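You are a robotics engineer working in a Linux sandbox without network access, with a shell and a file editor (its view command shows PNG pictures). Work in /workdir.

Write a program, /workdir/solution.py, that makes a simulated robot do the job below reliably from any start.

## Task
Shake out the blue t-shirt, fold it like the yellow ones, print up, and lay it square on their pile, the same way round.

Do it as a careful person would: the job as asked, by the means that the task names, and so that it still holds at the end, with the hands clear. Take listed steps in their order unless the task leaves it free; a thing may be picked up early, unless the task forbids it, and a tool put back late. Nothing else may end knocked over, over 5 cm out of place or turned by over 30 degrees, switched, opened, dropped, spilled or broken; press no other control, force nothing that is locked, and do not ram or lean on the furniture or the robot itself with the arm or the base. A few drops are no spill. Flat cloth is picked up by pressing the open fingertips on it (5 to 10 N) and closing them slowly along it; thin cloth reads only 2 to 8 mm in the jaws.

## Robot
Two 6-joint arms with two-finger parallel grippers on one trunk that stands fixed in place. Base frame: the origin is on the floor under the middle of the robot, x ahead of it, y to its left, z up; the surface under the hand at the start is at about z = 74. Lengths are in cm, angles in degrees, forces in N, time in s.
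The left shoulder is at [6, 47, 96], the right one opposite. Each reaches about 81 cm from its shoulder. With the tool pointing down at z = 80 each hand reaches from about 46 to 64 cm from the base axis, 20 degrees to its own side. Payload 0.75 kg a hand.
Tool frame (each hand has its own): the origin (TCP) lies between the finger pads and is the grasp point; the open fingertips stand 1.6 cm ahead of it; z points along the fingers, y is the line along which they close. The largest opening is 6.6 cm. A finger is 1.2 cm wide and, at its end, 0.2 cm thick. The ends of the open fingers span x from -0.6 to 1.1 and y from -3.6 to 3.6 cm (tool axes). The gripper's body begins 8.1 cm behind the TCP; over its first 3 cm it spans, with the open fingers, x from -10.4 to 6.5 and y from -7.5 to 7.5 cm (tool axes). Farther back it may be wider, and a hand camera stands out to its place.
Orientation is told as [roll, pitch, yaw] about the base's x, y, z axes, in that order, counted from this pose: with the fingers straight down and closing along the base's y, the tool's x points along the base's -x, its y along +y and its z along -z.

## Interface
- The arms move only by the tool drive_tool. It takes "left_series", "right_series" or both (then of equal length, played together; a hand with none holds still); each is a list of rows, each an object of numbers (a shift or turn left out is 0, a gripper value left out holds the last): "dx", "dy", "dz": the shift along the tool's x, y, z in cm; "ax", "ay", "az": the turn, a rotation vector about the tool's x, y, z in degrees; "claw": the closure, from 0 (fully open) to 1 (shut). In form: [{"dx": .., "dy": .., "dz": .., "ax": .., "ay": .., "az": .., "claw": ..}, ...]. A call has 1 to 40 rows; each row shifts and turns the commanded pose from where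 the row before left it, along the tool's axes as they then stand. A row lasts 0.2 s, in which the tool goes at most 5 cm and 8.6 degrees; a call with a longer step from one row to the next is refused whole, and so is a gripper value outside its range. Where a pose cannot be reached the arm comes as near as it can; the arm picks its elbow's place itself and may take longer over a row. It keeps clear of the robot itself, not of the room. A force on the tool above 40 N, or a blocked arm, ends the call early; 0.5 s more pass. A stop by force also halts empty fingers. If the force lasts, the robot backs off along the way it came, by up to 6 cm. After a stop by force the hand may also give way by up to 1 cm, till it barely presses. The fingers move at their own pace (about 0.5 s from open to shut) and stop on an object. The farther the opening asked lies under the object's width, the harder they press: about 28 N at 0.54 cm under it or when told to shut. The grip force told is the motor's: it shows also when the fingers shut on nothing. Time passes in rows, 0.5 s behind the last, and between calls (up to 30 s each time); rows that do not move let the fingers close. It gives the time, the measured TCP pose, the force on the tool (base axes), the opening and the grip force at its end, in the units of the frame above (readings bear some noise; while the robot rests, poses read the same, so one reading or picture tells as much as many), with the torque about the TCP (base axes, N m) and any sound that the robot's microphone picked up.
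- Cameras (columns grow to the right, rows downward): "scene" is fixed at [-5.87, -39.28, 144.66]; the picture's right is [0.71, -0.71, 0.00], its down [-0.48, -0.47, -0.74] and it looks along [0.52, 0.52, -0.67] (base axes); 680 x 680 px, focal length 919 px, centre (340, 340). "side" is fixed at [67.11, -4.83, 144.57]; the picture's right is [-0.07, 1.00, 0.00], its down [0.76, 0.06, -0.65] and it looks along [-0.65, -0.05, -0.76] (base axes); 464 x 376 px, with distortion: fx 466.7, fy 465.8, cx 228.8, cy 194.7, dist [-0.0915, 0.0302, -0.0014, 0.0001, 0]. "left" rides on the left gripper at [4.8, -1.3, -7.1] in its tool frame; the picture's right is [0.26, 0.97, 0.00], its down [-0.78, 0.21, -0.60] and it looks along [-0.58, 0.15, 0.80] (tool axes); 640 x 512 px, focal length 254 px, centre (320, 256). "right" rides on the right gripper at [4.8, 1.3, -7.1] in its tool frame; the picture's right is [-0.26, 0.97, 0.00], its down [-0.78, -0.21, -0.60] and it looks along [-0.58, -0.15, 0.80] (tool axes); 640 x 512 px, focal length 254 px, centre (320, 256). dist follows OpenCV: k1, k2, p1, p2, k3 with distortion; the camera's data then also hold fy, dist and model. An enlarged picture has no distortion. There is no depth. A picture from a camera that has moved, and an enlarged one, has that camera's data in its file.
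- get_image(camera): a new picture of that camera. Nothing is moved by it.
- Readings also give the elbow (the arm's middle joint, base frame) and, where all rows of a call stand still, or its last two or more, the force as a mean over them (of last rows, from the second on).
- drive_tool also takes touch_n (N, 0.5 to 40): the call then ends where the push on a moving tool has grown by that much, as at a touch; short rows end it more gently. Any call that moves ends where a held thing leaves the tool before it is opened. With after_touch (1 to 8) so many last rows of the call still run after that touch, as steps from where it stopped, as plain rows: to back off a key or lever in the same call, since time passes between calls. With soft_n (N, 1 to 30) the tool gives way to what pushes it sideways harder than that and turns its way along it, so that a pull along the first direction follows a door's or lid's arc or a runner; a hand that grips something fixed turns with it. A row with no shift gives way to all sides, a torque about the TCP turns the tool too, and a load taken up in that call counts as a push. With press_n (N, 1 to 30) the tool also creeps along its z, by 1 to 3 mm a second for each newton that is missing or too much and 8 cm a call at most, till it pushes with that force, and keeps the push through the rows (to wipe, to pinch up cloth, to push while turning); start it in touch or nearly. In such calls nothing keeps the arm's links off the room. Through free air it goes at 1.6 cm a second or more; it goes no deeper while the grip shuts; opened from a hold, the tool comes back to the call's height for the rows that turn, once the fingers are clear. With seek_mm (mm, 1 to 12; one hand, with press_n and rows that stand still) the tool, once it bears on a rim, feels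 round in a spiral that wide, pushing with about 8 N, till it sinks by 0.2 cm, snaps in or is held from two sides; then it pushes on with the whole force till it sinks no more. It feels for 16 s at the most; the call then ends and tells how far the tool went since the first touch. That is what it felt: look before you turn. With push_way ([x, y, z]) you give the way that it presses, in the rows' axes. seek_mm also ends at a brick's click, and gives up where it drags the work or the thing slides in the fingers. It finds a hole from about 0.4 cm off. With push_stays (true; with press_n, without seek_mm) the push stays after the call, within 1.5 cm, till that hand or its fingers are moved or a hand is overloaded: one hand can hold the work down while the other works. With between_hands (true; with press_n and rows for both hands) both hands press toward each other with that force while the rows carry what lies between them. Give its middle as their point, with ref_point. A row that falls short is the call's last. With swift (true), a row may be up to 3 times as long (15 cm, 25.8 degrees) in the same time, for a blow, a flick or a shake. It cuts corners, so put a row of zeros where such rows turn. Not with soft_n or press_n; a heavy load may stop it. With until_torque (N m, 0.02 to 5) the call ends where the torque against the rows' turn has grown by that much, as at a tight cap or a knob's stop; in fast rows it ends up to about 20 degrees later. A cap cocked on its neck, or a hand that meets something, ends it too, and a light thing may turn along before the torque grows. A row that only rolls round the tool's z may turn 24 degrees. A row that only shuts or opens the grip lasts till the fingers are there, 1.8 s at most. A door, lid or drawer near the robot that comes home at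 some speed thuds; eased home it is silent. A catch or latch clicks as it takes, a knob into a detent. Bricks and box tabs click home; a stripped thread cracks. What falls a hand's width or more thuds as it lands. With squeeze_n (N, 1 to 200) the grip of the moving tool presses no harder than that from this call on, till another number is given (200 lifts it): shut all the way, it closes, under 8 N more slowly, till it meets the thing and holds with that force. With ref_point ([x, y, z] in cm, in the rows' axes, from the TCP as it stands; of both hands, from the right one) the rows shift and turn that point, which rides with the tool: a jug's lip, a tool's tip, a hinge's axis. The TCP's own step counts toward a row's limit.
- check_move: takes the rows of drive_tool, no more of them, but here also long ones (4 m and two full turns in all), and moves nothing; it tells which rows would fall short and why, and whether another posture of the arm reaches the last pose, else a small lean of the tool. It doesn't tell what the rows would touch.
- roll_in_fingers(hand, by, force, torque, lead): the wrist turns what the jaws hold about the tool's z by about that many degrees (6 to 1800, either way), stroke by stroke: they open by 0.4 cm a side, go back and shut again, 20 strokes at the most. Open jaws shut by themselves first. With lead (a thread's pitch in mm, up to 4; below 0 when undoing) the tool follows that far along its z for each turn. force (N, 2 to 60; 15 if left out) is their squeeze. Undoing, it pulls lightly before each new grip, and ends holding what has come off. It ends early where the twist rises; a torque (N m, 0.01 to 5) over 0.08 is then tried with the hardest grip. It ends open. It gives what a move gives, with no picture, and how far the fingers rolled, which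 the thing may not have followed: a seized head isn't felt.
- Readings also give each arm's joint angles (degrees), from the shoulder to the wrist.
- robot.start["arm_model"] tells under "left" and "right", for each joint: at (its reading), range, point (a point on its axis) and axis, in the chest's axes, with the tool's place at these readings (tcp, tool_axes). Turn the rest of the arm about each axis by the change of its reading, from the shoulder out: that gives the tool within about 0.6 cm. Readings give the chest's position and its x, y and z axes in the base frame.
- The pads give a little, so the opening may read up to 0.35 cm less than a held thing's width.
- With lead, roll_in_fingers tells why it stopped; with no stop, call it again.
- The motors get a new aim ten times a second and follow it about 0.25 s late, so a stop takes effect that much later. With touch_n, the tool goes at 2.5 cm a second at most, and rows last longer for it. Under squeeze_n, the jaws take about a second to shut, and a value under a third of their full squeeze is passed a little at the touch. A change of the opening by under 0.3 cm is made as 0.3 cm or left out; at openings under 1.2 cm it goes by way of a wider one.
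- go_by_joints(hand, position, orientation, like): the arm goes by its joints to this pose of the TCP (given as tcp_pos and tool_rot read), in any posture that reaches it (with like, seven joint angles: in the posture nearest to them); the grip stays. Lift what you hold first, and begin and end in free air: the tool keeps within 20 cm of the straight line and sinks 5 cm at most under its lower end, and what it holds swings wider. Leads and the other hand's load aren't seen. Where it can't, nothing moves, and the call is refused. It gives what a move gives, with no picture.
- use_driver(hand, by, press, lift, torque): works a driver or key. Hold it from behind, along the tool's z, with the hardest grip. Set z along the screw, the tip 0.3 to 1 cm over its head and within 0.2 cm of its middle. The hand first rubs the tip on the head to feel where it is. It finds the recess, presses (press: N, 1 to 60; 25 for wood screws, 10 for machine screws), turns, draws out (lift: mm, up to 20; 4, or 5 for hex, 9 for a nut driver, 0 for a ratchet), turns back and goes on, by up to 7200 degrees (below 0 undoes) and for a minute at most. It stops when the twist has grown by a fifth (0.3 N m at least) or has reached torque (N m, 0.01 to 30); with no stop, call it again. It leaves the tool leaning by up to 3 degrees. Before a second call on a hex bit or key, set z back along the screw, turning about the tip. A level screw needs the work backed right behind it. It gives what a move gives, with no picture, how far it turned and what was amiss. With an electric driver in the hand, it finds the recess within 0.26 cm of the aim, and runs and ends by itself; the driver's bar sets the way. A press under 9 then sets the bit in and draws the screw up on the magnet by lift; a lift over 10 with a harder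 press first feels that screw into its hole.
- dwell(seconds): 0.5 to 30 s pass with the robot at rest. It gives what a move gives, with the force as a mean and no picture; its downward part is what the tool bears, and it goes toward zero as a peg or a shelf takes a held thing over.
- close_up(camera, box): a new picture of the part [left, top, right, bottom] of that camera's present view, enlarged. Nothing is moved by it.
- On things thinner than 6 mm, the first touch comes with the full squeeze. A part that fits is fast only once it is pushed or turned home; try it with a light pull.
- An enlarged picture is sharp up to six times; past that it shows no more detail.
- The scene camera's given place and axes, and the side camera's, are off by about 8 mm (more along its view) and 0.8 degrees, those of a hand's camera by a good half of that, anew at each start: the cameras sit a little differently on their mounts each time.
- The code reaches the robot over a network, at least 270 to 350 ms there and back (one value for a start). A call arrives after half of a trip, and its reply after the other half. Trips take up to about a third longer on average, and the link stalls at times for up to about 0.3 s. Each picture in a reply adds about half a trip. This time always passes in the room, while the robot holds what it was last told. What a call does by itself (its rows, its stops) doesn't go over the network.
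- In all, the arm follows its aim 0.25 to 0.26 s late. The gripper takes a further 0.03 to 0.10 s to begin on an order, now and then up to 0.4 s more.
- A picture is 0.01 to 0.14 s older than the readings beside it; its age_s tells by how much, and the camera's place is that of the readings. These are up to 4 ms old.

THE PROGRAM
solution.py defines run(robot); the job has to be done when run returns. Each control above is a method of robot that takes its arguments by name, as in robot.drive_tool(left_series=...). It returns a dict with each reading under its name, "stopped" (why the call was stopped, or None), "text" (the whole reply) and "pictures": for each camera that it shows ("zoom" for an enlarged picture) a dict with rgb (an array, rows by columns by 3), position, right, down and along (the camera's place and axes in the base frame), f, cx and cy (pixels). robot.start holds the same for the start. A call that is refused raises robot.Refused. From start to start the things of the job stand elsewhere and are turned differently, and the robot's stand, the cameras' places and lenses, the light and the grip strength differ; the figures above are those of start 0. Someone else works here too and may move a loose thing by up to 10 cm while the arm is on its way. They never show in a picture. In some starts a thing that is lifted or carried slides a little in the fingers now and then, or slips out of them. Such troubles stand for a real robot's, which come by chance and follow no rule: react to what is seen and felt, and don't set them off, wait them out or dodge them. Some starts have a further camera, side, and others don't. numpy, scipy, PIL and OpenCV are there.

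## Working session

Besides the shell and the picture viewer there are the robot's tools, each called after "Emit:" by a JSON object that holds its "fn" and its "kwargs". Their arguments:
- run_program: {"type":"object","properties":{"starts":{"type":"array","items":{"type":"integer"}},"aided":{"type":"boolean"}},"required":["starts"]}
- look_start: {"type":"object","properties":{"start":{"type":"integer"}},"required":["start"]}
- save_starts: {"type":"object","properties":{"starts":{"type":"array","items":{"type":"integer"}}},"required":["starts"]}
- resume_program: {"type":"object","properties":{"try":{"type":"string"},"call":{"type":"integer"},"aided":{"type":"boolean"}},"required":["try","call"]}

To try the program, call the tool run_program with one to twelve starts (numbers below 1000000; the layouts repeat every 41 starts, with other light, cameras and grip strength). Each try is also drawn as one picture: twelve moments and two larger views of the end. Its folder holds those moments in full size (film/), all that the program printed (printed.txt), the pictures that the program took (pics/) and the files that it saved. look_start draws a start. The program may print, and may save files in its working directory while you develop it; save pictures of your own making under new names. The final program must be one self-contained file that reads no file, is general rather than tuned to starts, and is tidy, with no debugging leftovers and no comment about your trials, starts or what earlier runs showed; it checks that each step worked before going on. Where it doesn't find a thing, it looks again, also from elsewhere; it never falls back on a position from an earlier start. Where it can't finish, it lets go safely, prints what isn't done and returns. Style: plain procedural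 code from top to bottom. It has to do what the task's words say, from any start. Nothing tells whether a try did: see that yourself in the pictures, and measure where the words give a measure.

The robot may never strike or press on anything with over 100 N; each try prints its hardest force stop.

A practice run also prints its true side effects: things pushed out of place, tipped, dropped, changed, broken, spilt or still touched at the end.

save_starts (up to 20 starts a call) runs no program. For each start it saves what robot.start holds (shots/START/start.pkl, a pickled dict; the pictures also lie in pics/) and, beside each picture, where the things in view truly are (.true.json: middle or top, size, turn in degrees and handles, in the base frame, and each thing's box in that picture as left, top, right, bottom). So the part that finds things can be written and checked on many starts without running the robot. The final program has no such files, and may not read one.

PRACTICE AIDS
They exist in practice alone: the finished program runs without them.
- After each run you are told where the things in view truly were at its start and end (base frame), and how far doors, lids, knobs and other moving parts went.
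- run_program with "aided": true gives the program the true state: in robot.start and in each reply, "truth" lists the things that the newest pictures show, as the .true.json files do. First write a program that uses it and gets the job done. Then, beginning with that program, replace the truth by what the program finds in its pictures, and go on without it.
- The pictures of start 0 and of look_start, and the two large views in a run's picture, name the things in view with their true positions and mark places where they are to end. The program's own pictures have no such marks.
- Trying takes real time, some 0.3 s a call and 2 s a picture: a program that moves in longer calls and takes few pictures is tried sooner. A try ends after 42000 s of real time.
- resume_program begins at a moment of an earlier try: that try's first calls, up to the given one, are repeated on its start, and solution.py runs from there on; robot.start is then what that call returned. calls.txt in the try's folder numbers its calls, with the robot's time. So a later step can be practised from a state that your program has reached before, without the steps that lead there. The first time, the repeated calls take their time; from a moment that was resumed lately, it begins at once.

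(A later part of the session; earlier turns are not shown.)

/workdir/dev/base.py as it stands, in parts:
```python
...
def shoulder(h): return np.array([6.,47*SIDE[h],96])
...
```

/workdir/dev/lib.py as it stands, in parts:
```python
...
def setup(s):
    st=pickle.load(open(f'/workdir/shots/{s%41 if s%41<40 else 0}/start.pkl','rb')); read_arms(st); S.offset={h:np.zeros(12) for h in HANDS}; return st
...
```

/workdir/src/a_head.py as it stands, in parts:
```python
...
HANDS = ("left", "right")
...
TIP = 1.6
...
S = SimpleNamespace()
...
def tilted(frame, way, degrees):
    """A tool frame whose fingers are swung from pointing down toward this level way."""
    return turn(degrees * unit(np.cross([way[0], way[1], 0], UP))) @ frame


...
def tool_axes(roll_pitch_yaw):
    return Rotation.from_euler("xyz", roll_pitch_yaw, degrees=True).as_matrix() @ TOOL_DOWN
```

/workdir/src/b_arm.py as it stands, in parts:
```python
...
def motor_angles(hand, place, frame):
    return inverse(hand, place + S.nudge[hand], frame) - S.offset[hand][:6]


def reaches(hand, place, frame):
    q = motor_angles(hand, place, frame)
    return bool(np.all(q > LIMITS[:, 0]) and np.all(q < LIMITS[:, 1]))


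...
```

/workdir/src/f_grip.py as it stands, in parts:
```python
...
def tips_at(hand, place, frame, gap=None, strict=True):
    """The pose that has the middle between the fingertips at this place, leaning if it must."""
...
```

```bash
cd /workdir; cat src/g_*.py src/h_*.py
```

```text
# ---------------------------------------------------------------- looking

SURVEY = [(33, 25, 117, -20), (40, 35, 118, -90), (45, 22, 110, -150), (50, 22, 108, -70), (50, 18, 95, 0),
          (36, 19, 106, 25)]
LOAD = 3.0
LOOKS = [{"left": (33, 12, 116), "right": (33, -18, 116)}, {"left": (56, 13, 112), "right": (56, -16, 112)}]


def aside(hand):
    """A leg that takes this hand out of the other one's way."""
    return {hand: upright(hand, (34, 32 * SIDE[hand], 108), 60)}


def look_round(rise=0.0):
    views = []
    for x, y, z, yaw in SURVEY:
        move({hand: upright(hand, (x, y * SIDE[hand], z + rise), yaw) for hand in HANDS})
        views += [snap(hand) for hand in HANDS]
    return views


def look_down():
    views = []
    for places in sorted(LOOKS, key=lambda places: norm(places["left"] - S.goal["left"][0])):
        move({hand: upright(hand, places[hand], 60, 20) for hand in HANDS})
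        views += [snap(hand) for hand in HANDS]
    return views


def look_at_pile():
    """Two views by the left hand from straight over the pile, turned against each other."""
    views, outward = [], bearing(S.pile.middle - S.shoulder["left"][:2])
    for yaw in (outward + 135, outward + 75):
        frame = tool_axes([0, 16, yaw])
        camera = above(S.pile.middle, S.pile.height + 37)
        move({"left": tips_at("left", camera - frame @ [4.8, -1.3, -7.1 - TIP], frame, JAW)} | aside("right"))
        views.append(snap("left"))
    return views


def survey():
    """Calibrate on views from all sides, and find the pile and whatever else is in the way."""
    for rise in (0.0, 4.0, -3.0):
        views = look_round(rise) + look_down()
        agreed = calibrate(views)
        S.goal = {hand: (*forward(hand, inverse(hand, *S.aim[hand]) + S.offset[hand][:6]), JAW) for hand in HANDS}
        height = agreed and pile_height(views)
        S.pile = height and find_pile(views, height)
        if S.pile:
            clutter = find_clutter(views)
            S.right_bound = GRID[clutter][:, 1].max() if clutter.any() else -50.0
            trace("pile", S.pile.middle, bearing(S.pile.up), S.pile.height, S.pile.length, S.pile.width, S.right_bound)
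            return
    raise GiveUp("the pile of yellow shirts is not to be seen")


def share_on_pile(shirt):
    return area(shirt.mask & (outside(S.pile, GRID) < 0)) / area(shirt.mask)


def see_shirt():
    for look in (look_down, look_round):
        views = look()
        shirt = find_shirt(views, 0.3)
        if shirt and share_on_pile(shirt) > 0.5:
            shirt = find_shirt(views, S.pile.height + 1.0)
        if shirt:
            S.load = LOAD * (share_on_pile(shirt) > 0.05)
            trace("seen", area(shirt.mask), area(shirt.ink), shirt=shirt, views=views)
            return shirt
    raise Mishap("the blue shirt is not to be seen")


def see_pile():
    """Bring the pile's place up to date by the shirt on top of it."""
    for look in (look_at_pile, look_down, look_round):
        views = look()
        blue = S.load and find_shirt(views, S.pile.height + 1.0)
        for top, askew in ((blue and box_of(blue.mask, S.pile.up), S.askew), (find_pile(views, S.pile.height), 0.0)):
            if top and max(abs(top.length - S.pile.length), abs(top.width - S.pile.width)) < 4.0:
                S.pile.middle, S.pile.up = top.middle, turned(top.up, -askew)
                trace("pile", top.middle, bearing(S.pile.up), top.length, top.width)
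                return
    raise Mishap("the pile of yellow shirts is not to be seen")


# ---------------------------------------------------------------- sliding the pile

PUSH_SKEW, PUSH_HOLD, PUSH_TURN, PILE_RADIUS = 24, 0.6, 2.6, 11.5


def left_bound():
    return corners_of(S.pile)[:, 1].min()


def pile_at(middle, up):
    return SimpleNamespace(**vars(S.pile) | {"middle": np.array(middle), "up": up})


def miss(pile, goal):
    """How far a pile stands from its goal; six degrees count as a centimetre."""
    return float(np.hypot(norm(goal.middle - pile.middle), wrap(bearing(goal.up) - bearing(pile.up)) / 6))


def plan_push(pile, goal, side):
    """The push toward the goal, at the angle `side` to the collars, with the left hand's open fingertips low on
    the pile: the hand's poses and the pile as it will then stand. None if that push is of no use or out of reach.
    The pile follows only a part of a sideways motion. At the collars' end, the lower shirts jut out."""
    inward, shift = turned(pile.up, side), goal.middle - pile.middle
    deep, wide = (pile.width, pile.length) if side % 180 else (pile.length, pile.width)
    most = PUSH_TURN * max(shift @ inward, 0) + 3
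    angle = np.clip(wrap(bearing(goal.up) - bearing(pile.up)), -most, most)
    way = turned(inward, angle / 2)
    if shift @ way < 0.6:
        return None
    skew = np.clip(wrap(bearing(shift) - bearing(way)) / PUSH_HOLD, -PUSH_SKEW, PUSH_SKEW) if side else 0.0
    shift, followed = (shift @ way / heading(by)[0] * turned(way, by) for by in (skew, PUSH_HOLD * skew))
    along = -deep / 2 * np.tan(np.radians(skew)) - PILE_RADIUS ** 2 * np.radians(angle) / max(norm(shift), 3.0)
    contact = np.clip(along, 5.0 - wide / 2, wide / 2 - 5.0) * left_of(inward)
    jut = 1.7 if side == 180 else 0.0
    stops = [(0.0, 4.2, 20.0), (0.0, 3.6, pile.height + S.load + 3), (0.0, 3.4, 0.8), (0.0, 1.8 + jut / 2, 0.8),
             (0.0, 0.2 + jut, 0.8)]
    stops += [(share, jut - 0.7, 0.8) for share in (0.25, 0.5, 0.75, 1.0)] + [(1.0, 3.0, 1.2), (1.0, 4.0, 20.0)]
    for lean in (20, 14, 8, 0, -8, -16) if side else (20, 14):
        for flip in (0, 180):
            poses = []
            for share, back, height in stops:
                place = (pile.middle + share * turned(shift, (share - 1) * angle / 2)
                         + turned(contact - (deep / 2 + back) * inward, share * angle))
                frame = turn(UP * share * angle) @ tilted(tool_axes([0, 0, bearing(inward) + flip]), inward, lean)
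                poses.append((above(place, height) - TIP * frame[:, 2], frame))
            if (all(reaches("left", *stop) for stop in poses[1:-1]) and all(body_clear(*stop, pile) for stop in poses[1:5])
                    and abs(inverse("left", *poses[2])[5]) < 125):
                return SimpleNamespace(poses=poses, pile=pile_at(pile.middle + followed, turned(pile.up, angle)))
    return None


def best_push(pile, goal, sides, count):
    """The miss that is left after at most so many pushes, with something added for each, and the first of them,
    or None if none is worth while. A push to the left may leave the turning, or half of it, for later."""
    options = [(miss(pile, goal), None)]
    aims = [(pile_at(goal.middle, unit(share * goal.up + (1 - share) * pile.up)), side)
            for side in sides for share in ((1.0, 0.5, 0.0) if side == 90 else (1.0,))]
    for push in filter(None, (plan_push(pile, *aim) for aim in aims if count and miss(pile, goal) > 0.8)):
        options.append((0.5 + best_push(push.pile, goal, sides, count - 1)[0], push))
    return min(options, key=lambda option: option[0])


def choose_push(goal, sides):
    """The next push toward the goal. If none helps much, the first leg of a zigzag."""
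    left, push = best_push(S.pile, goal, sides, 3)
    if left < 0.75 * miss(S.pile, goal) or 90 not in sides:
        return push
    ahead, sign = goal.middle[0] - S.pile.middle[0], 1 if S.pile.middle[1] < 30 else -1
    turning = S.pile.middle + [ahead / 2, sign * np.clip(1.3 * abs(ahead), 5, 9)]
    return plan_push(S.pile, pile_at(turning, heading(0)), 90 * sign) or push


def slide_pile(goal, is_there, sides=(90, -90, 180, 0)):
    """Push the pile toward the goal, looking after each push, till it is there. Returns whether it is."""
    for _ in range(8):
        push = not is_there() and choose_push(goal, sides)
        if not push:
            break
        trace("push", goal.middle, bearing(goal.up), "to", push.pile.middle, bearing(push.pile.up), push.poses[2][1][:, 2])
        S.home = S.home or copy(S.pile)
        legs = [{"left": pose(*stop, JAW)} for stop in push.poses]
        move(legs[0] | aside("right"), legs[1])
        trim(["left"])
        move(*[leg | {"step": 1.5} for leg in legs[2:-1]], legs[-1])
        S.pile, S.nudge["left"] = push.pile, np.zeros(3)
        see_pile()
    return is_there()


def put_pile_back():
    """Slide the pile back to where it stood. Returns whether it is back."""
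    return not S.home or slide_pile(S.home, lambda: miss(S.pile, S.home) < 2.7) or miss(S.pile, S.home) < 4.5


# ---------------------------------------------------------------- shaking out

LANE_Y, HEM_X = -1.4, 26.4
LANES = {"left": [(22, 9), (62, 15)], "right": [(20, -15), (62, -23)]}


def make_room():
    """Slide the pile to the left if it stands where the shirt is to be spread."""
    def is_clear():
        return left_bound() > LANE_Y + 20.0

    if not is_clear():
        see_pile()
        far = max(LANE_Y + 22.5 - left_bound(), 5.0)
        angle = np.clip(-bearing(S.pile.up), -PUSH_TURN * far, 0)
        ahead = np.clip(43.0 - S.pile.middle[0], -0.3 * far, 0.3 * far)
        slide_pile(pile_at(S.pile.middle + [ahead, far], turned(S.pile.up, angle)), is_clear)


def corner_grips(shirt, left, right, turn_to=90, to=LANES):
    """Grips on two corners of the shirt or a little way along its edges, or None."""
    wishes = {}
    for hand, corner in zip(HANDS, (left, right)):
        near = [corner_at(shirt, (corner.index + step) % len(shirt.points)) for step in (0, -6, 6, -12, 12)]
        wishes[hand] = [(point.place - 0.85 * point.out, point.out) for point in near]
    return plan_grips(wishes, 40, 3.5, turn_to - 90 + wrap(90 - bearing(left.place - right.place)), to)


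def held_span(grips):
    return norm(np.subtract(*[grip.spot - grip.way * grip.gap / 2 for grip in grips.values()]))


def pull():
    """The force with which the cloth draws the hands together, friction included."""
    across = unit(S.goal["left"][0] - S.goal["right"][0])
    return float(np.subtract(S.reading["right_ft_force"], S.reading["left_ft_force"]) @ across)


def abreast(x, height, span, y=LANE_Y, turn_to=90, **more):
    """A leg that holds the two spots level and side by side, the left one in the direction `turn_to`."""
    swing = turn_to - 90 + wrap(90 - bearing(S.holding["left"].spot - S.holding["right"].spot))
    places = {hand: above((x, y) + SIDE[hand] * span / 2 * heading(turn_to), height) for hand in HANDS}
    return holding_at(places, swing, **more)


def lift_and_shake(shirt, grips, spans, top):
    """Lift the shirt by two corners, part the hands till it is taut, and shake it. Returns the span."""
    pinch(shirt, grips, edge=True)
    span, S.laid = spans[0], None
    move({hand: pose(S.goal[hand][0] + 9 * UP) for hand in HANDS}, abreast(40, top - 8, max(span - 3, 25)),
         abreast(39, top, span))
    for wider in spans[1:]:
        move(abreast(39, top, wider))
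        trace("span", wider, pull())
        if pull() > 24.0:
            break
        span = wider
    move(*[abreast(39, top + 2 - drop, span, step=14) for drop in (10, 0, 10, 0)], abreast(39, top + 2, span, rows=2),
         swift=True)
    return span


def spread_by_corners(shirt):
    """Shake the shirt out by its sleeves and lay it down away from the robot. Where no hem tells which they are,
    two sharp corners that lie far apart are taken, and after that the one taken last with the one that hung lowest."""
    def fresh(corner):
        return min((norm(corner.place - place) for place in S.released), default=0.0)

    def cost(pair):
        kept, new = sorted(pair, key=fresh)
        gain = fresh(new) - 1.2 * norm(kept.place - S.released[0]) if S.released else norm(kept.place - new.place)
        heights = [(corner.place - hem.middle) @ hem.up for corner in pair] if hem else [0.0]
        if min(heights) > 18:
            gain = 0.4 * sum(heights) + abs((kept.place - new.place) @ left_of(hem.up))
        return 12 * (kept.share + new.share) - gain

    if S.load:
        return False
    make_room()
    corners, hem = find_corners(shirt), find_hem(shirt)
    pairs = sorted(((a, b) for a in corners for b in corners if a.place[1] > b.place[1] and norm(a.place - b.place) > 15),
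                   key=cost)
    pair, grips = next(((pair, grips) for pair in pairs[:10] if (grips := corner_grips(shirt, *pair))), (None, None))
    if not grips:
        return False
    new_is_right = fresh(pair[1]) > fresh(pair[0])
    trace("pair", [p is pair for p in pairs].index(True), [c.place.round() for c in pair], [c.place.round() for c in pairs[0]], np.round(S.released))
    span = lift_and_shake(shirt, grips, np.arange(43, np.clip(held_span(grips), 25, 42), -3.4)[::-1], 38.0)
    room = min(span, 2 * (left_bound() - LANE_Y - 3))
    move(abreast(32, 37.0, span, step=3.0), abreast(54, 8.0, room, step=4.0), abreast(62, 3.3, room, step=3.0))
    let_go()
    if new_is_right:
        S.released.reverse()
    return True


def spread_by_hem(shirt):
    """Shake the shirt out by its hem's corners and lay it down toward the robot, print up. If the hands would have
    to cross for that, lay it down sideways, to be taken anew. The sleeves are to be taken instead where that turns
    the print up, or where laying it by the hem has not left it smooth."""
    hem, print_up = find_hem(shirt), S.laid == "sideways" or area(shirt.ink) > 8
    if S.load or not hem or (S.laid == "lengthways" if print_up else hem.up[0] < 0.6):
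        return False
    make_room()
    natural = sorted(hem.corners, key=lambda corner: -corner.place[1])
    left, right = hem.corners if print_up else hem.corners[::-1] if area(shirt.mask) > 1250 else natural
    grips = abs(wrap(bearing(left.place - right.place) - 90)) < 115 and corner_grips(shirt, left, right)
    quarter = not grips and left is not natural[0]
    if quarter:
        grips = corner_grips(shirt, *natural, 180, {"left": [(29, -24), (29, 5)], "right": [(59, -24), (59, 5)]})
    if not grips:
        return False
    top, far = SHIRT_LENGTH + 4.0, HEM_X + SHIRT_LENGTH
    span = lift_and_shake(shirt, grips, [held_span(grips) + 0.6], top)
    if quarter:
        side = max(S.right_bound + 9, -22)
        move(abreast(43, top, span, -8, 135), abreast(44, top - 6, span, side, 180, step=3.5),
             abreast(44, -5 - side, span, side, 180), abreast(44, 2.0, span, 5, 180, step=3.5))
    else:
        move(abreast(far, top - 3, span, step=3.5), abreast(far, top - 5, span, rows=2),
             abreast(HEM_X + 1.5, 3.0, span, trail=(-12, 0), step=3.5), abreast(HEM_X, 1.6, span, trail=(-12, 0)))
    let_go((0.0, 0.3) if quarter else (-0.3, 0.0))
    S.laid = "sideways" if quarter else "lengthways"
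    return True


def trail_into_lane(hand):
    """Shake the shirt by the one hand that holds it, and lay it down stretched across the lane."""
    def leg(x, y, height, **more):
        return {hand: tips_at(hand, above((x, y), height), tool_axes([0, 0, -40 * SIDE[hand]]))} | more

    S.laid = None
    near, far = (min(LANE_Y + 10, left_bound() - 9), LANE_Y - 11)[::SIDE[hand]]
    move({hand: pose(np.r_[S.goal[hand][0][:2], max(S.goal[hand][0][2], TABLE + 22)])} | aside(OTHER[hand]),
         leg(44, near, 50))
    move(*[leg(44, near, 50 - drop, step=14) for drop in (10, 0, 10, 0)], leg(44, near, 50, rows=2), swift=True)
    move(leg(52, far, 44, step=3.5), leg(52, far, 32), leg(34, near, 2.5, step=3.5))
    let_go()


def drag_into_lane(shirt):
    """Take the shirt by one hand at a corner that it reaches, off the pile too, and stretch it out in the lane."""
    spots = [(corner, corner.place - inset * corner.out) for corner in find_corners(shirt) for inset in (2.2, 5.0)]
    for corner, spot in sorted(spots, key=lambda pair: norm(pair[0].place - pair[1]) - 0.1 * norm(pair[1] - shirt.middle)):
        for hand in HANDS if spot[1] > 0 else HANDS[::-1]:
            grips = grips_on(hand, spot, corner.out, 90, 3.5)
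            if grips:
                move(aside(OTHER[hand]))
                pinch(shirt, {hand: min(grips, key=lambda grip: grip.cost)})
                trail_into_lane(hand)
                return True
    return False
```

```bash
cd /workdir; cat src/i_*.py src/j_*.py src/k_*.py; cat dev/e18.py; cat dev/t57.py; cat dev/tracer.py
```

```text
# ---------------------------------------------------------------- folding

def fold_side(shirt):
    """Fold one side under: lift the line of the crease till the side hangs from it, and lay it back. The first
    crease is set farther in, since laying the second one draws some of it out again."""
    lie = lie_of(shirt)
    if not (lie and lie.spread):
        return False
    hand, first = lie.spread[0], len(lie.spread) == 2
    out, half = SIDE[hand] * lie.across, S.pile.width / 2 - (2.0 if first else 1.15)
    near, far = ends_of(shirt, lie.hem + half * out, lie.up)
    grips = plan_grips({hand: [(far - inset * lie.up + max(0.4 * inset - 2.0, 0) * out, out)
                               for inset in (2.3, 3.0, 4.0, 4.5, 5.0, 5.5, 6.0, 6.5, 7.0, 7.5)],
                        OTHER[hand]: [(near + inset * lie.up, out) for inset in (1.5, 2.2, 3.0, 4.0)]}, 20, 4.0)
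    if not grips:
        return False
    pinch(shirt, grips)
    taut = 0.4 * unit(grips["left"].spot - grips["right"].spot)
    lift, rest = 15.0, 1.8
    inward = next(by for by in np.arange(lift - rest, -9, -0.5)
                  if norm(grips[hand].spot - by * out - S.shoulder[hand][:2]) < 78.3)
    end = lift - rest - inward + (0.6 if first else -0.5)

    def leg(by, height, **more):
        return holding_at({h: above(g.spot + SIDE[h] * taut + by * out, height) for h, g in grips.items()}, **more)

    trace("fold", inward, end)
    move(leg(-0.15 * inward, 3.0, step=2.5), leg(-0.6 * inward, 0.6 * lift, step=3.0), leg(-inward, lift, step=3.0),
         leg(-inward, lift, rows=2), leg(end - 5.5, rest + 3, step=2.5))
    trim(HANDS)
    move(leg(end, rest, step=1.5), leg(end, rest))
    let_go(out)
    return True


# ---------------------------------------------------------------- onto the pile

TAUT, LONGER = 1.1, 0.8
TUCKS = [(38, 22), (38, 0), (24, 0), (18, 0), (12, 12)]


def fold_place(pile, hand, sideways):
    """Where a hand is to put down its end of the cross fold."""
    return pile.middle + (2.4 - 0.75 * LONGER + 0.05 * SIDE[hand] - pile.length / 2) * pile.up + sideways * left_of(pile.up)


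def run_up(pile):
    """The way from the cross fold's place toward the collars, and how far the right hand reaches along it."""
    end, way = fold_place(pile, "right", -5.3), turned(pile.up, 1.0)
    return way, next((by for by in np.arange(pile.length + 1.0 + LONGER, 12, -0.5)
                      if norm(end + by * way - S.shoulder["right"][:2]) < 78.6), 12.0)


def draw_pile_near(shirt):
    """Slide the pile up beside the strip, since the right hand does not reach its far end otherwise.
    No push comes from the strip's side."""
    def is_near():
        return miss(S.pile, goal) < 0.8 or run_up(S.pile)[1] > S.pile.length - 0.2 + 0.75 * LONGER and S.pile.middle[1] < 25

    see_pile()
    edge = shirt.points[shirt.points[:, 0] < 54, 1].max()
    goal = pile_at((29.0 + S.pile.length / 2, edge + 3.0 + S.pile.width / 2), heading(-6))
    slide_pile(goal, is_near, sides=(-90, 180))
    trace("reach", run_up(S.pile), left_bound(), edge)


def lay_on_pile(shirt):
    """Lift the strip by the line of its cross fold, so that its halves hang back to back, and lay it on the
    pile from the collar's end back. The jaws open wide, to catch the sides that are folded under."""
    lie = lie_of(shirt)
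    if not lie or lie.spread:
        return False
    draw_pile_near(shirt)
    pile, (way, start) = S.pile, run_up(S.pile)
    edges = dict(zip(HANDS, ends_of(shirt, lie.hem + (lie.length - pile.length - 0.5 - LONGER) * lie.up, -lie.across)))
    centre, swing = (edges["left"] + edges["right"]) / 2, wrap(bearing(pile.up) - bearing(lie.up))
    plans = (plan_grips({hand: [(centre + SIDE[hand] * half * lie.across, lie.up)] for hand in HANDS}, 10, 6.2,
                        swing, {hand: corners_of(pile)[(hand == "left")::2] for hand in HANDS})
             for half in (4.6, 4.9, 5.3, 5.8))
    grips = next(filter(None, plans), None)
    if not grips or start < pile.length - 6.0:
        return False
    pinch(shirt, grips)
    hanging, sag = pile.length - 1.0 + LONGER, {"left": 0.0, "right": 1.3}
    sideways = {hand: (grip.spot - centre) @ lie.across + TAUT * SIDE[hand] for hand, grip in grips.items()}
    ends = {hand: fold_place(pile, hand, sideways[hand]) for hand in HANDS}

    def lifted(height, **more):
        return holding_at({hand: above(centre + sideways[hand] * lie.across, height + 1.5 * sag[hand]) for hand in HANDS},
                          **more)

    def over(by, height, trail=0.0, **more):
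        return holding_at({hand: above(ends[hand] + by * way, pile.height + height + sag[hand]) for hand in HANDS},
                          swing, trail * pile.up, **more)

    trace("lay", hanging, start, swing, [(over(0, 1.8, 15)[h][0] + TIP * over(0, 1.8, 15)[h][1][:, 2]).round(1) for h in HANDS])
    move(lifted(4, step=2.0), lifted(hanging + pile.height + 3.5, tuck=TUCKS[0], step=3.0),
         over(start - 4, hanging + 3.5, tuck=TUCKS[1], step=3.0), over(start, hanging + 2.5, tuck=TUCKS[2], step=2.0, rows=3))
    move(over(start - 2, hanging - 1, tuck=TUCKS[3], step=2.5), over(0.5 * hanging, 0.55 * hanging, 8, tuck=TUCKS[4], step=2.5),
         over(3, 4.5, 15, step=2.5))
    trim(HANDS)
    move(over(0, 1.8, 15, step=1.5), over(0, 1.8, 15))
    let_go(-pile.up)
    S.load = LOAD
    return True


def creasing(view, places, height):
    """How unevenly the blue cloth is shaded at these places."""
    blue = grown(classes_at(view, height) == BLUE, -0.4)
    shade = blue * np.log(from_above(view, view.rgb, height).sum(2) + 30.0)
    fine, coarse = (ndimage.gaussian_filter(shade, blur * SCALE) / (ndimage.gaussian_filter(1.0 * blue, blur * SCALE) + 1e-6)
                    for blur in (0.25, 1.2))
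    return np.std((fine - coarse)[places & grown(blue, -0.2)])


def flaws_on_pile():
    """What keeps the blue shirt from lying neatly on the pile."""
    views, pile = look_at_pile(), S.pile
    shirt = find_shirt(views, pile.height + 1.0)
    if not shirt or area(shirt.ink) < 50 or share_on_pile(shirt) < 0.7:
        return ["it does not lie print up on the pile"]
    axes, size = np.array([pile.up, left_of(pile.up)]).T, np.array([pile.length, pile.width]) + 0.5
    rim, top = (shirt.points - pile.middle) @ axes, box_of(shirt.mask, pile.up)
    S.askew = wrap(bearing(top.up) - bearing(pile.up))
    bounds, ink = np.array([rim.min(0), rim.max(0)]), (GRID[shirt.ink].mean(0) - top.middle) @ axes
    at_fold = rim[rim[:, 0] < bounds[0, 0] + 5.0, 1]
    plain = grown(shirt.mask, -1.4) & (np.linalg.norm(GRID - top.middle - top.length / 2 * top.up, axis=2) > 8.0)
    flare = max(at_fold.min() - bounds[0, 1], bounds[1, 1] - at_fold.max())
    creases = min(creasing(view, plain, pile.height + 1.0) for view in views)
    trace("seen", area(shirt.mask), area(shirt.ink), shirt=shirt, views=views)
    trace("top", bounds.ravel(), wrap(bearing(top.up) - bearing(pile.up)), top.length, top.width, area(shirt.mask) / top.length / top.width, ink, flare, 100 * creases)
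    film("top")
    checks = {"its size differs": np.abs([top.length, top.width] - size).max() < 2.2,
              "its edges are off the pile's": np.abs(np.abs(bounds) - size / 2).max() < 2.2,
              "it is not square": abs(S.askew) < 8 and flare < 2.5 and area(shirt.mask) > 0.87 * top.length * top.width,
              "its print is off": ink[0] < -3.5 and abs(ink[1]) < 1.8,
              "it is creased": creases < 0.04}
    return [flaw for flaw, passed in checks.items() if not passed]


# ---------------------------------------------------------------- the job

MOST_IN_A_ROW = {lay_on_pile: 3, fold_side: 4, spread_by_hem: 4, spread_by_corners: 7, drag_into_lane: 4}
MOST_STEPS, MOST_LAYINGS = 40, 3


def clear_hands():
    """Lay down what a mishap has left in the hands, let go, and bring the hands to known poses in free air."""
    held, S.holding = [hand for hand in S.holding if width(hand) > HELD], {}
    if len(held) == 1 and S.goal[held[0]][0][2] > TABLE + 20:
        trail_into_lane(held[0])
    elif held:
        places = {hand: S.goal[hand][0] for hand in held}
        move({hand: pose(above(place, min(place[2] - TABLE, floor_at(place[:2]) + 6))) for hand, place in places.items()})
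    let_go()
    low = [hand for hand in HANDS if S.goal[hand][0][2] < TABLE + 19]
    if low:
        move({hand: pose(above(S.goal[hand][0], 23)) for hand in low})
    for hand in HANDS:
        if S.adrift[hand]:
            anchor(hand)


def take_step(taken):
    """Look at the shirt and take the furthest step that its state allows, unless that one keeps failing."""
    shirt = see_shirt()
    for step, most in MOST_IN_A_ROW.items():
        if taken[-most:] != [step] * most:
            taken.append(step)
            trace("STEP", step.__name__)
            if step(shirt):
                return step
            taken.pop()
    raise GiveUp("the blue shirt cannot be gripped where it lies")


def do_job():
    taken, layings = [], 0
    for _ in range(MOST_STEPS):
        try:
            clear_hands()
            if not S.pile:
                survey()
            if take_step(taken) is lay_on_pile:
                flaws, layings = flaws_on_pile(), layings + 1
                if not flaws:
                    return
                if layings == MOST_LAYINGS:
                    raise GiveUp("the blue shirt is folded, but " + " and ".join(flaws))
                print("Folding the shirt anew:", " and ".join(flaws))
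        except (Mishap, S.robot.Refused) as trouble:
            trace("MISHAP", trouble)
            print("Looking again:", trouble)
    raise GiveUp("the blue shirt is not folded and on the pile")


def tidy_up():
    """Let go of everything and put the pile back. Returns whether it is back in its place."""
    for _ in range(3):
        try:
            clear_hands()
            return put_pile_back()
        except (Mishap, S.robot.Refused) as trouble:
            trace("MISHAP", trouble)
            print("Looking again:", trouble)
    return False


def run(robot):
    wake(robot)
    try:
        do_job()
        print("The blue shirt lies folded on the pile.")
    except GiveUp as reason:
        print("Not done:", reason)
    if not tidy_up():
        print("Not done: the pile is not back in its place")


import json
V=SimpleNamespace()
_run=run; _flaws=flaws_on_pile
def truth(tag):
    b=blue() or {}; y=[t for t in S.reading.get('truth') or [] if 'yellow' in t['name'] and t['foot_top_z'][1]>77]
    if y: V.y=y[0]
    trace('truth',json.dumps(dict(tag=tag,blue=b,pile=getattr(V,'y',None))))
def run(robot):
    global MOST_STEPS, MOST_LAYINGS, flaws_on_pile
    k=STARTS.index(start_id()) if start_id() in STARTS else start_id()%12
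    V.ease=[16,27][k%2]; TUCKS[2:]=[(V.ease+6,0),(V.ease,0),(.7*V.ease,.7*V.ease)]
    MOST_STEPS=9; MOST_LAYINGS=1
    def flaws_on_pile():
        f=_flaws(); trace('flaws',f); truth('laid'); return f
    S.robot=robot; trace('variant',vars(V))
    try: _run(robot); truth('end')
    except Exception as e:
        import traceback; trace('STOP',traceback.format_exc()); print('stop:',repr(e)[:80])
STARTS=[126,124,114,137, 135,140,120,149, 143,147,116,153]
from lib import *
setup(32); S.nudge={h:np.zeros(3) for h in HANDS}; S.load=0.
S.offset['left']=np.r_[0.75,0.6,-1.22,-4.56,4.56,-1.32,np.zeros(6)]
def q(place,yaw):
    p,f,_=tips_at('left',np.array(place,float),tool_axes([0,0,yaw])); m=motor_angles('left',p,f); return p.round(1),round(np.degrees(np.arccos(-f[2,2]))),m.round(1),forward('left',m)[0].round(1)
print('78',q((64.2,2.8,78.8),-10),'read [36.8 66.0 32.7 5.1 34.1 28.7] at [64.78 1.76 84.74]')
print('102',q((62,15.2,77.3),0),'read [28.5 64.4 28.1 5.0 69.7 24.6] at [62.98 14.16 83.39]')
for by,h in((-1.9,3),(-7.6,9),(-12.7,15)): print(q((64.2,7.2+by,74+h),-10))
import os, time, pickle
T = SimpleNamespace(t0=time.time(), n=0, k=0, last=time.time())
np.set_printoptions(suppress=True, linewidth=250, precision=2)
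def start_id():
    try: return int(os.getcwd().split('start')[-1].split('_')[0])
    except Exception: return -1
def blue():
    for t in (S.reading.get('truth') or []):
        if 'blue' in t['name']: T.blue = t
    return getattr(T, 'blue', None)
def trace(*a, reading=False, view=None, image=None, data=None, shirt=None, views=None):
    s = ' '.join(('%.2f' % x) if isinstance(x, float) else str(x) for x in a)
    if reading or view is not None: T.n += 1
    if reading:
        r = S.reading
        s = '#%d %s real %.0f t %.1f %s' % (T.n, s, time.time() - T.t0, r['time_s'], r['stopped'] or '')
        for h in HANDS:
            p, f = true_pose(h)
            s += '\n      %s goal %s err %s tilt %.0f F %s w %.2f' % (h[0], S.goal[h][0].round(1), (p - S.goal[h][0]).round(1), np.degrees(np.arccos(min(-f[2, 2], 1))), r[h + '_ft_force'], r[h + '_grip_width'])
        for k in r:
            if 'reach' in k or 'sound' in k or 'heard' in k: s += '\n      !! %s %s' % (k, r[k])
        b = blue()
        if b: s += '\n      own %s neck %s open %s' % (b.get('own_corners'), b.get('neck'), b.get('lies_open'))
    if view is not None:
        s = '#%d %s' % (T.n, s)
        cv2.imwrite('v%03d.png' % T.n, view.rgb[..., ::-1])
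        with open('v%03d.pkl' % T.n, 'wb') as f:
            pickle.dump(({k: v for k, v in vars(view).items() if k != 'rgb'}, S.offset, S.reading.get('truth')), f)
    if shirt is not None: image=show(views,shirt.mask,[c.place for c in find_corners(shirt)],ink=shirt.ink)
    if image is not None:
        T.k += 1
        cv2.imwrite('i%03d_%s.jpg' % (T.n, a[0]), np.ascontiguousarray(image[..., ::-1]))
    if data is not None:
        with open('d%03d_%s.pkl' % (T.n, a[0]), 'wb') as f: pickle.dump(data, f)
    with open('trace.txt', 'a') as f: f.write(s + '\n')
def film(tag, more=()):
    for c in ['side' if 'side' in S.robot.start['pictures'] else 'scene', *more]:
        p = S.robot.get_image(camera=c)['pictures'][c]; T.n += 1
        trace(tag + '_' + c, image=p['rgb'])

def show(views,mask=None,marks=(),height=0.3,box=(14,76,-48,48),lines=(),ink=None):
    ims=np.array([from_above(v,np.dstack([v.rgb,(~S.fingers[v.hand]).astype(np.uint8)]),height) for v in views])
    sl=np.where(ims[...,3]>0,[slant(v) for v in views],999); im=np.take_along_axis(ims[...,:3],sl.argmin(0)[None,...,None],0)[0].copy()
    px=lambda p:tuple(int(round(x)) for x in ((np.array(p)[:2]-ORIGIN)*SCALE)[::-1])
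    for m,c in((mask,(255,255,255)),(ink,(0,255,0))):
        if m is not None: cv2.drawContours(im,cv2.findContours(m.astype(np.uint8),cv2.RETR_LIST,1)[0],-1,c,1)
    for m in marks: cv2.circle(im,px(m),2,(255,0,255),-1)
    for l in lines:
        for a,b in zip(l[:-1],l[1:]): cv2.line(im,px(a),px(b),(0,255,255),1)
    i0,j0=((np.array(box[::2])-ORIGIN)*SCALE).astype(int); i1,j1=((np.array(box[1::2])-ORIGIN)*SCALE).astype(int)
    return im[i0:i1,j0:j1][::-1,::-1].copy()
```

```bash
cd /workdir/dev; cat lib.py | head -50; cat > t58.py <<'E'
from lib import *
setup(32); S.nudge={h:np.zeros(3) for h in HANDS}; S.load=0.
S.offset['left']=np.r_[0.75,0.6,-1.22,-4.56,4.56,-1.32,np.zeros(6)]
def q(place,yaw):
    place=np.array(place,float); print(place)
    p,f,_=tips_at('left',place,tool_axes([0,0,yaw]))
    for more in (0,3,6,9,12):
        g=tilted(f,place-S.shoulder['left'],more); pp=place-TIP*g[:,2]
        print('  ',round(np.degrees(np.arccos(-g[2,2]))),motor_angles('left',pp,g).round(1),reaches('left',pp,g))
q((64.2,2.8,78.8),-10); q((62,15.2,77.3),0); q((64.2,5.3,77),-10); q((64.2,-5.5,89),-10); q((64.2,7.2,73.5),-10)
E
python3 t58.py
```

```text
import os, sys, glob, pickle, json, time
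def _src(parts): return ''.join(open(f).read() for f in sorted(glob.glob('/workdir/src/*.py')) if os.path.basename(f)[0] in parts)
for _f in sorted(glob.glob('/workdir/src/[a-y]_*.py')): exec(compile(open(_f).read(),_f,'exec'))
np.set_printoptions(suppress=True,linewidth=200,precision=2)
def trace(*a,**k): print(*a)
from util import load, grid
def setup(s):
    st=pickle.load(open(f'/workdir/shots/{s%41 if s%41<40 else 0}/start.pkl','rb')); read_arms(st); S.offset={h:np.zeros(12) for h in HANDS}; return st
def loadv(run):
    out={}
    for f in sorted(glob.glob(f'/workdir/runs/{run}/v*.pkl')):
        d,off,truth=pickle.load(open(f,'rb')); v=SimpleNamespace(**d); v.rgb=cv2.imread(f[:-4]+'.png')[...,::-1].copy(); v.truth=truth; v.off=off
        out[int(os.path.basename(f)[1:4])]=v
    return out
def ready(run):
    setup(0); V=loadv(run); L=list(V.values()); S.offset=L[-1].off
    S.fingers={h:find_fingers([v for v in L[:12] if v.hand==h]) for h in HANDS}
    return V
def orth(v,box=(12,82,-50,35),s=6,z=74.2):
    C,R=camera_pose(v); K=np.array([[v.f,0,v.centre[0]],[0,v.f,v.centre[1]],[0,0,1]])
    H=K@R.T@np.array([[0,-1/s,box[1]-C[0]],[-1/s,0,box[3]-C[1]],[0,0,z-C[2]]]); size=(int((box[3]-box[2])*s),int((box[1]-box[0])*s))
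    return cv2.warpPerspective(v.rgb,H,size,flags=cv2.WARP_INVERSE_MAP|cv2.INTER_LINEAR)
_t=open('/workdir/dev/tracer.py').read(); exec(_t[_t.index('def show('):])
[64.2  2.8 78.8]
   39 [36.5 67.8 34.2  4.6 35.  28.5] True
   42 [36.5 64.9 41.5  4.6 27.6 28.5] True
   45 [36.5 63.  47.   4.6 21.1 28.5] True
   48 [36.5 61.6 51.5  4.6 15.  28.5] True
   51 [36.5 60.7 55.2  4.6  9.2 28.5] False
[62.  15.2 77.3]
   12 [28.8 67.6 29.   4.6 67.4 30.9] True
   15 [28.8 62.4 40.   4.6 58.6 30.9] True
   18 [28.8 58.9 47.7  4.6 51.5 30.9] True
   21 [28.8 56.2 53.9  4.6 45.  30.9] True
   24 [28.8 54.  59.2  4.6 38.9 30.9] True
[64.2  5.3 77. ]
   34 [34.9 68.  35.4  4.6 38.2 26.9] True
   38 [34.9 65.  42.7  4.6 30.8 26.9] True
   41 [34.9 62.9 48.4  4.6 24.2 26.9] True
   43 [34.9 61.5 53.   4.6 18.1 26.9] True
   46 [34.9 60.4 56.9  4.6 12.3 26.9] True
[64.2 -5.5 89. ]
   60 [41.3 65.4 30.8  4.6 19.8 33.4] True
   63 [41.3 63.3 36.9  4.6 12.8 33.4] True
   66 [41.3 62.2 41.2  4.6  6.7 33.4] False
   69 [41.3 61.6 44.5  4.6  1.  33.4] False
   72 [41.3 61.4 47.   4.6 -4.3 33.4] False
[64.2  7.2 73.5]
   34 [33.6 67.7 42.8  4.6 31.  25.7] True
   38 [33.6 65.7 48.5  4.6 24.4 25.7] True
   41 [33.6 64.2 53.1  4.6 18.3 25.7] True
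   43 [33.6 63.1 57.   4.6 12.4 25.7] True
   46 [33.6 62.4 60.3  4.6  6.8 25.7] False
```

```bash
cd /workdir; cp -r src old/src_021; cat dev/ed.py; cat dev/mock.py
```

```text
def sub(p,a,b,n=1):
    p='/workdir/'+p; s=open(p).read(); assert s.count(a)>=1,(p,a); open(p,'w').write(s.replace(a,b) if n==0 else s.replace(a,b,n))
def cut(p,a,b,new):
    p='/workdir/'+p; s=open(p).read(); i=s.index(a); j=s.index(b,i) if b else len(s); open(p,'w').write(s[:i]+new+s[j:])
"""Kinematic stand-in for the robot: checks limits and that the code runs."""
import sys, os, pickle, json, glob, numpy as np, importlib.util
N=[]; SH=float(os.environ.get('SH',2.0))
def note(*a):
    if a not in N: N.append(a)
def cloud(mod,h,p,f):
    B=mod.BODY; B=np.vstack([B,(B[:,None]+B).reshape(-1,3)[::3]/2,[[0,0,0]]]); pts=mod.joint_axes(h,mod.inverse(h,p,f))[1]
    ring=[a*f[:,0]+b*f[:,1] for a,b in((4,0),(-4,0),(0,4),(0,-4))]
    arm=[p-f[:,2]*z+r for z in (12,16,20,24) for r in ring]+[pts[2]+t*(pts[3]-pts[2])+4*np.array(r) for t in np.arange(0,1.01,.15) for r in((1,0,0),(-1,0,0),(0,1,0),(0,-1,0),(0,0,1),(0,0,-1))]
    return np.vstack([p+B@f.T,arm])
def make(mod,s):
    st=pickle.load(open(f'/workdir/shots/{s}/start.pkl','rb')); th=[]
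    for f in glob.glob(f'/workdir/shots/{s}/pics/*true.json'): th+=json.load(open(f))['things']
    st['truth']=th
    class Rb:
        class Refused(Exception): pass
        start=st; t=0
        P={h:(np.array(st[h+'_tcp_pos']),mod.tool_axes(st[h+'_tool_rot'])) for h in mod.HANDS}; W={h:6.6 for h in mod.HANDS}
        def rd(self):
            r=dict(st); r['time_s']=self.t; r['stopped']=None; r['text']=''
            for h,(p,f) in self.P.items():
                r[h+'_tcp_pos']=p.round(2).tolist(); r[h+'_tool_rot']=mod.Rotation.from_matrix(f@mod.TOOL_DOWN).as_euler('xyz',degrees=True).tolist(); r[h+'_grip_width']=max(self.W[h],.4)
            return r
        def drive_tool(self,swift=False,**k):
            m=3 if swift else 1
            n=len(k.get('left_series') or k.get('right_series')); assert n<=40; worst=99
            for i in range(n):
                for h in mod.HANDS:
                    if not k.get(h+'_series'): continue
                    r=k[h+'_series'][i]; p,f=self.P[h]; d=np.array([r['dx'],r['dy'],r['dz']]); a=np.array([r['ax'],r['ay'],r['az']])
                    assert np.linalg.norm(d)<=5*m and np.linalg.norm(a)<=8.6*m,r
                    q0=mod.inverse(h,p,f); self.P[h]=(p+f@d,f@mod.turn(a)); self.W[h]=6.6*(1-r['claw']); q=mod.inverse(h,*self.P[h])
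                    if abs(q-q0).max()>25*m: note('JUMP',sys._getframe(2).f_code.co_name,h)
                    if getattr(mod.S,'pile',None) is not None and not mod.body_clear(self.P[h][0]+[0,0,.6],self.P[h][1]) and sys._getframe(2).f_code.co_name!='slide_pile': note('TOUCH',sys._getframe(2).f_code.co_name,h,*(self.P[h][0].round().tolist() if os.environ.get('WHERE') else ()))
                d=np.linalg.norm(cloud(mod,'left',*self.P['left'])[:,None]-cloud(mod,'right',*self.P['right']),axis=2).min()
                if d<worst: worst=d; at=[self.P[h][0].round() for h in mod.HANDS]
            if worst<4.5: note('NEAR',sys._getframe(2).f_code.co_name,round(worst))
            self.t+=.2*n+.85
            return self.rd()
        def go_by_joints(self,hand,position,orientation,like): self.P[hand]=(np.array(position),mod.tool_axes(orientation)); return self.rd()
        def get_image(self,camera): self.t+=.5; return {'pictures':{camera:st['pictures'][camera]}}
        def check_move(self,**k): return {'text':''}
        def dwell(self,seconds): return self.rd()
    return Rb()

def poly(mod,pts,ink=None):
    import cv2
    m=np.zeros(mod.GRID.shape[:2],np.uint8); cv2.fillPoly(m,[((np.array(pts)-mod.ORIGIN)*mod.SCALE)[:,::-1].round().astype(np.int32)],1)
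    return mod.shape_of(m>0,m<0 if ink is None else np.linalg.norm(mod.GRID-ink,axis=2)<5)
def stub(mod,st):
    S=mod.S; th={t['name']+('U' if t.get('foot_top_z',[0,0])[1]>77 else ''):t for t in st['truth']}
    p=th.get('folded yellow t-shirtU') or dict(centre=[45.5,38.2],yaw=-85); up=mod.heading(p['yaw']+90); c=np.array(p['centre'][:2])
    mod.calibrate=lambda v:setattr(S,'fingers',{}) or True
    mod.pile_height=lambda v:4.0
    mod.find_pile=lambda v,h:mod.SimpleNamespace(middle=S.pile.middle if S.pile else c,up=S.pile.up if S.pile else up,height=4.0,length=22.2,width=18.6)
    n=th['checked napkin']; ne=max(q[1] for q in n['corners']+n['own_corners'])
    mod.find_clutter=lambda v:(mod.GRID[...,1]<ne)&(mod.GRID[...,1]>-56)&(abs(mod.GRID[...,0]-n['centre'][0])<5)
    mod.show=lambda *a,**k:np.zeros((4,4,3),np.uint8); mod.has_moved=lambda *a:False; mod.creasing=lambda *a:0.02
    own=np.array(th['blue t-shirt']['own_corners'])[:,:2]; Q=mod.turn(mod.UP*(mod.bearing(own[3]-own[2])-mod.bearing([-4.1,20.1])))[:2,:2]
    heap=[own[2]+Q@(np.array(q)-[38.1,-20.7]) for q in [(38.3,-23),(46.2,-19),(44,-11),(43,-2),(36,-0.5),(33.2,1.9),(29,-1.6),(27.5,-8),(32,-19),(36,-18)]]
    half=[(0,16.1),(25.5,16.1),(25.5,19.8),(31,20),(38.3,13),(43.5,5),(42,0)]; full=half+[(u,-v) for u,v in half[-2::-1]]; m=mod.LANE_Y
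    s1=[(92-x,y) for x,y in [(62,m+16),(39,m+16),(36,m+20),(33,m+19),(28,m+20),(34,m+10),(36,m),(34,m-10),(28,m-21),(38,m-16),(62,m-16)]]
    flat=[(24.7+u,m+v) for u,v in full]
    ST={'heap':lambda:(heap,None),'s1':lambda:(s1,(53,m)),'flat':lambda:(flat,(50.1,m)),'down':lambda:(flat,None),
        'far':lambda:([(62-u*.85,m+v) for u,v in full],(40,m)),'fardown':lambda:([(62-u*.85,m+v) for u,v in full],None),
        'side':lambda:([(44+v,3-u*.75) for u,v in full],None),'rope':lambda:([(33,9),(36,11),(50,2),(59,-8),(54,-15),(46,-9)],None),
        'half':lambda:([(24.7+u,m+4.5+min(v,7.3)) for u,v in full],(50.1,m+4.5)),'strip':lambda:([(24.7+u,m+SH+np.clip(v,-8.2,8.2)) for u,v in full],(50.1,m+SH)),
        'top':lambda:(mod.corners_of(S.pile)[[0,1,3,2]],S.pile.middle-5.5*S.pile.up),'wide':lambda:(S.pile.middle+(mod.corners_of(S.pile)[[0,1,3,2]]-S.pile.middle)*1.17,S.pile.middle-5.5*S.pile.up)}
    seq=os.environ.get('SEQ','heap s1 flat half strip top').split()
    mod.find_shirt=lambda v,h:poly(mod,*ST[seq[0]]())
    lg=mod.let_go
    def let_go(*a):
        if len(seq)>1 and sys._getframe(1).f_code.co_name!='clear_hands': seq.pop(0)
        lg(*a)
    mod.let_go=let_go
if __name__=='__main__':
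    for s in map(int,sys.argv[1:]):
        d=f'/tmp/mock_start{s}'; os.system(f'rm -rf {d}'); os.makedirs(d); os.chdir(d)
        sp=importlib.util.spec_from_file_location('sol','/workdir/solution.py'); mod=importlib.util.module_from_spec(sp); sp.loader.exec_module(mod)
        r=make(mod,s%41); stub(mod,r.start); mod.run(r); print('  ',s,round(r.t),*N); N.clear()
```

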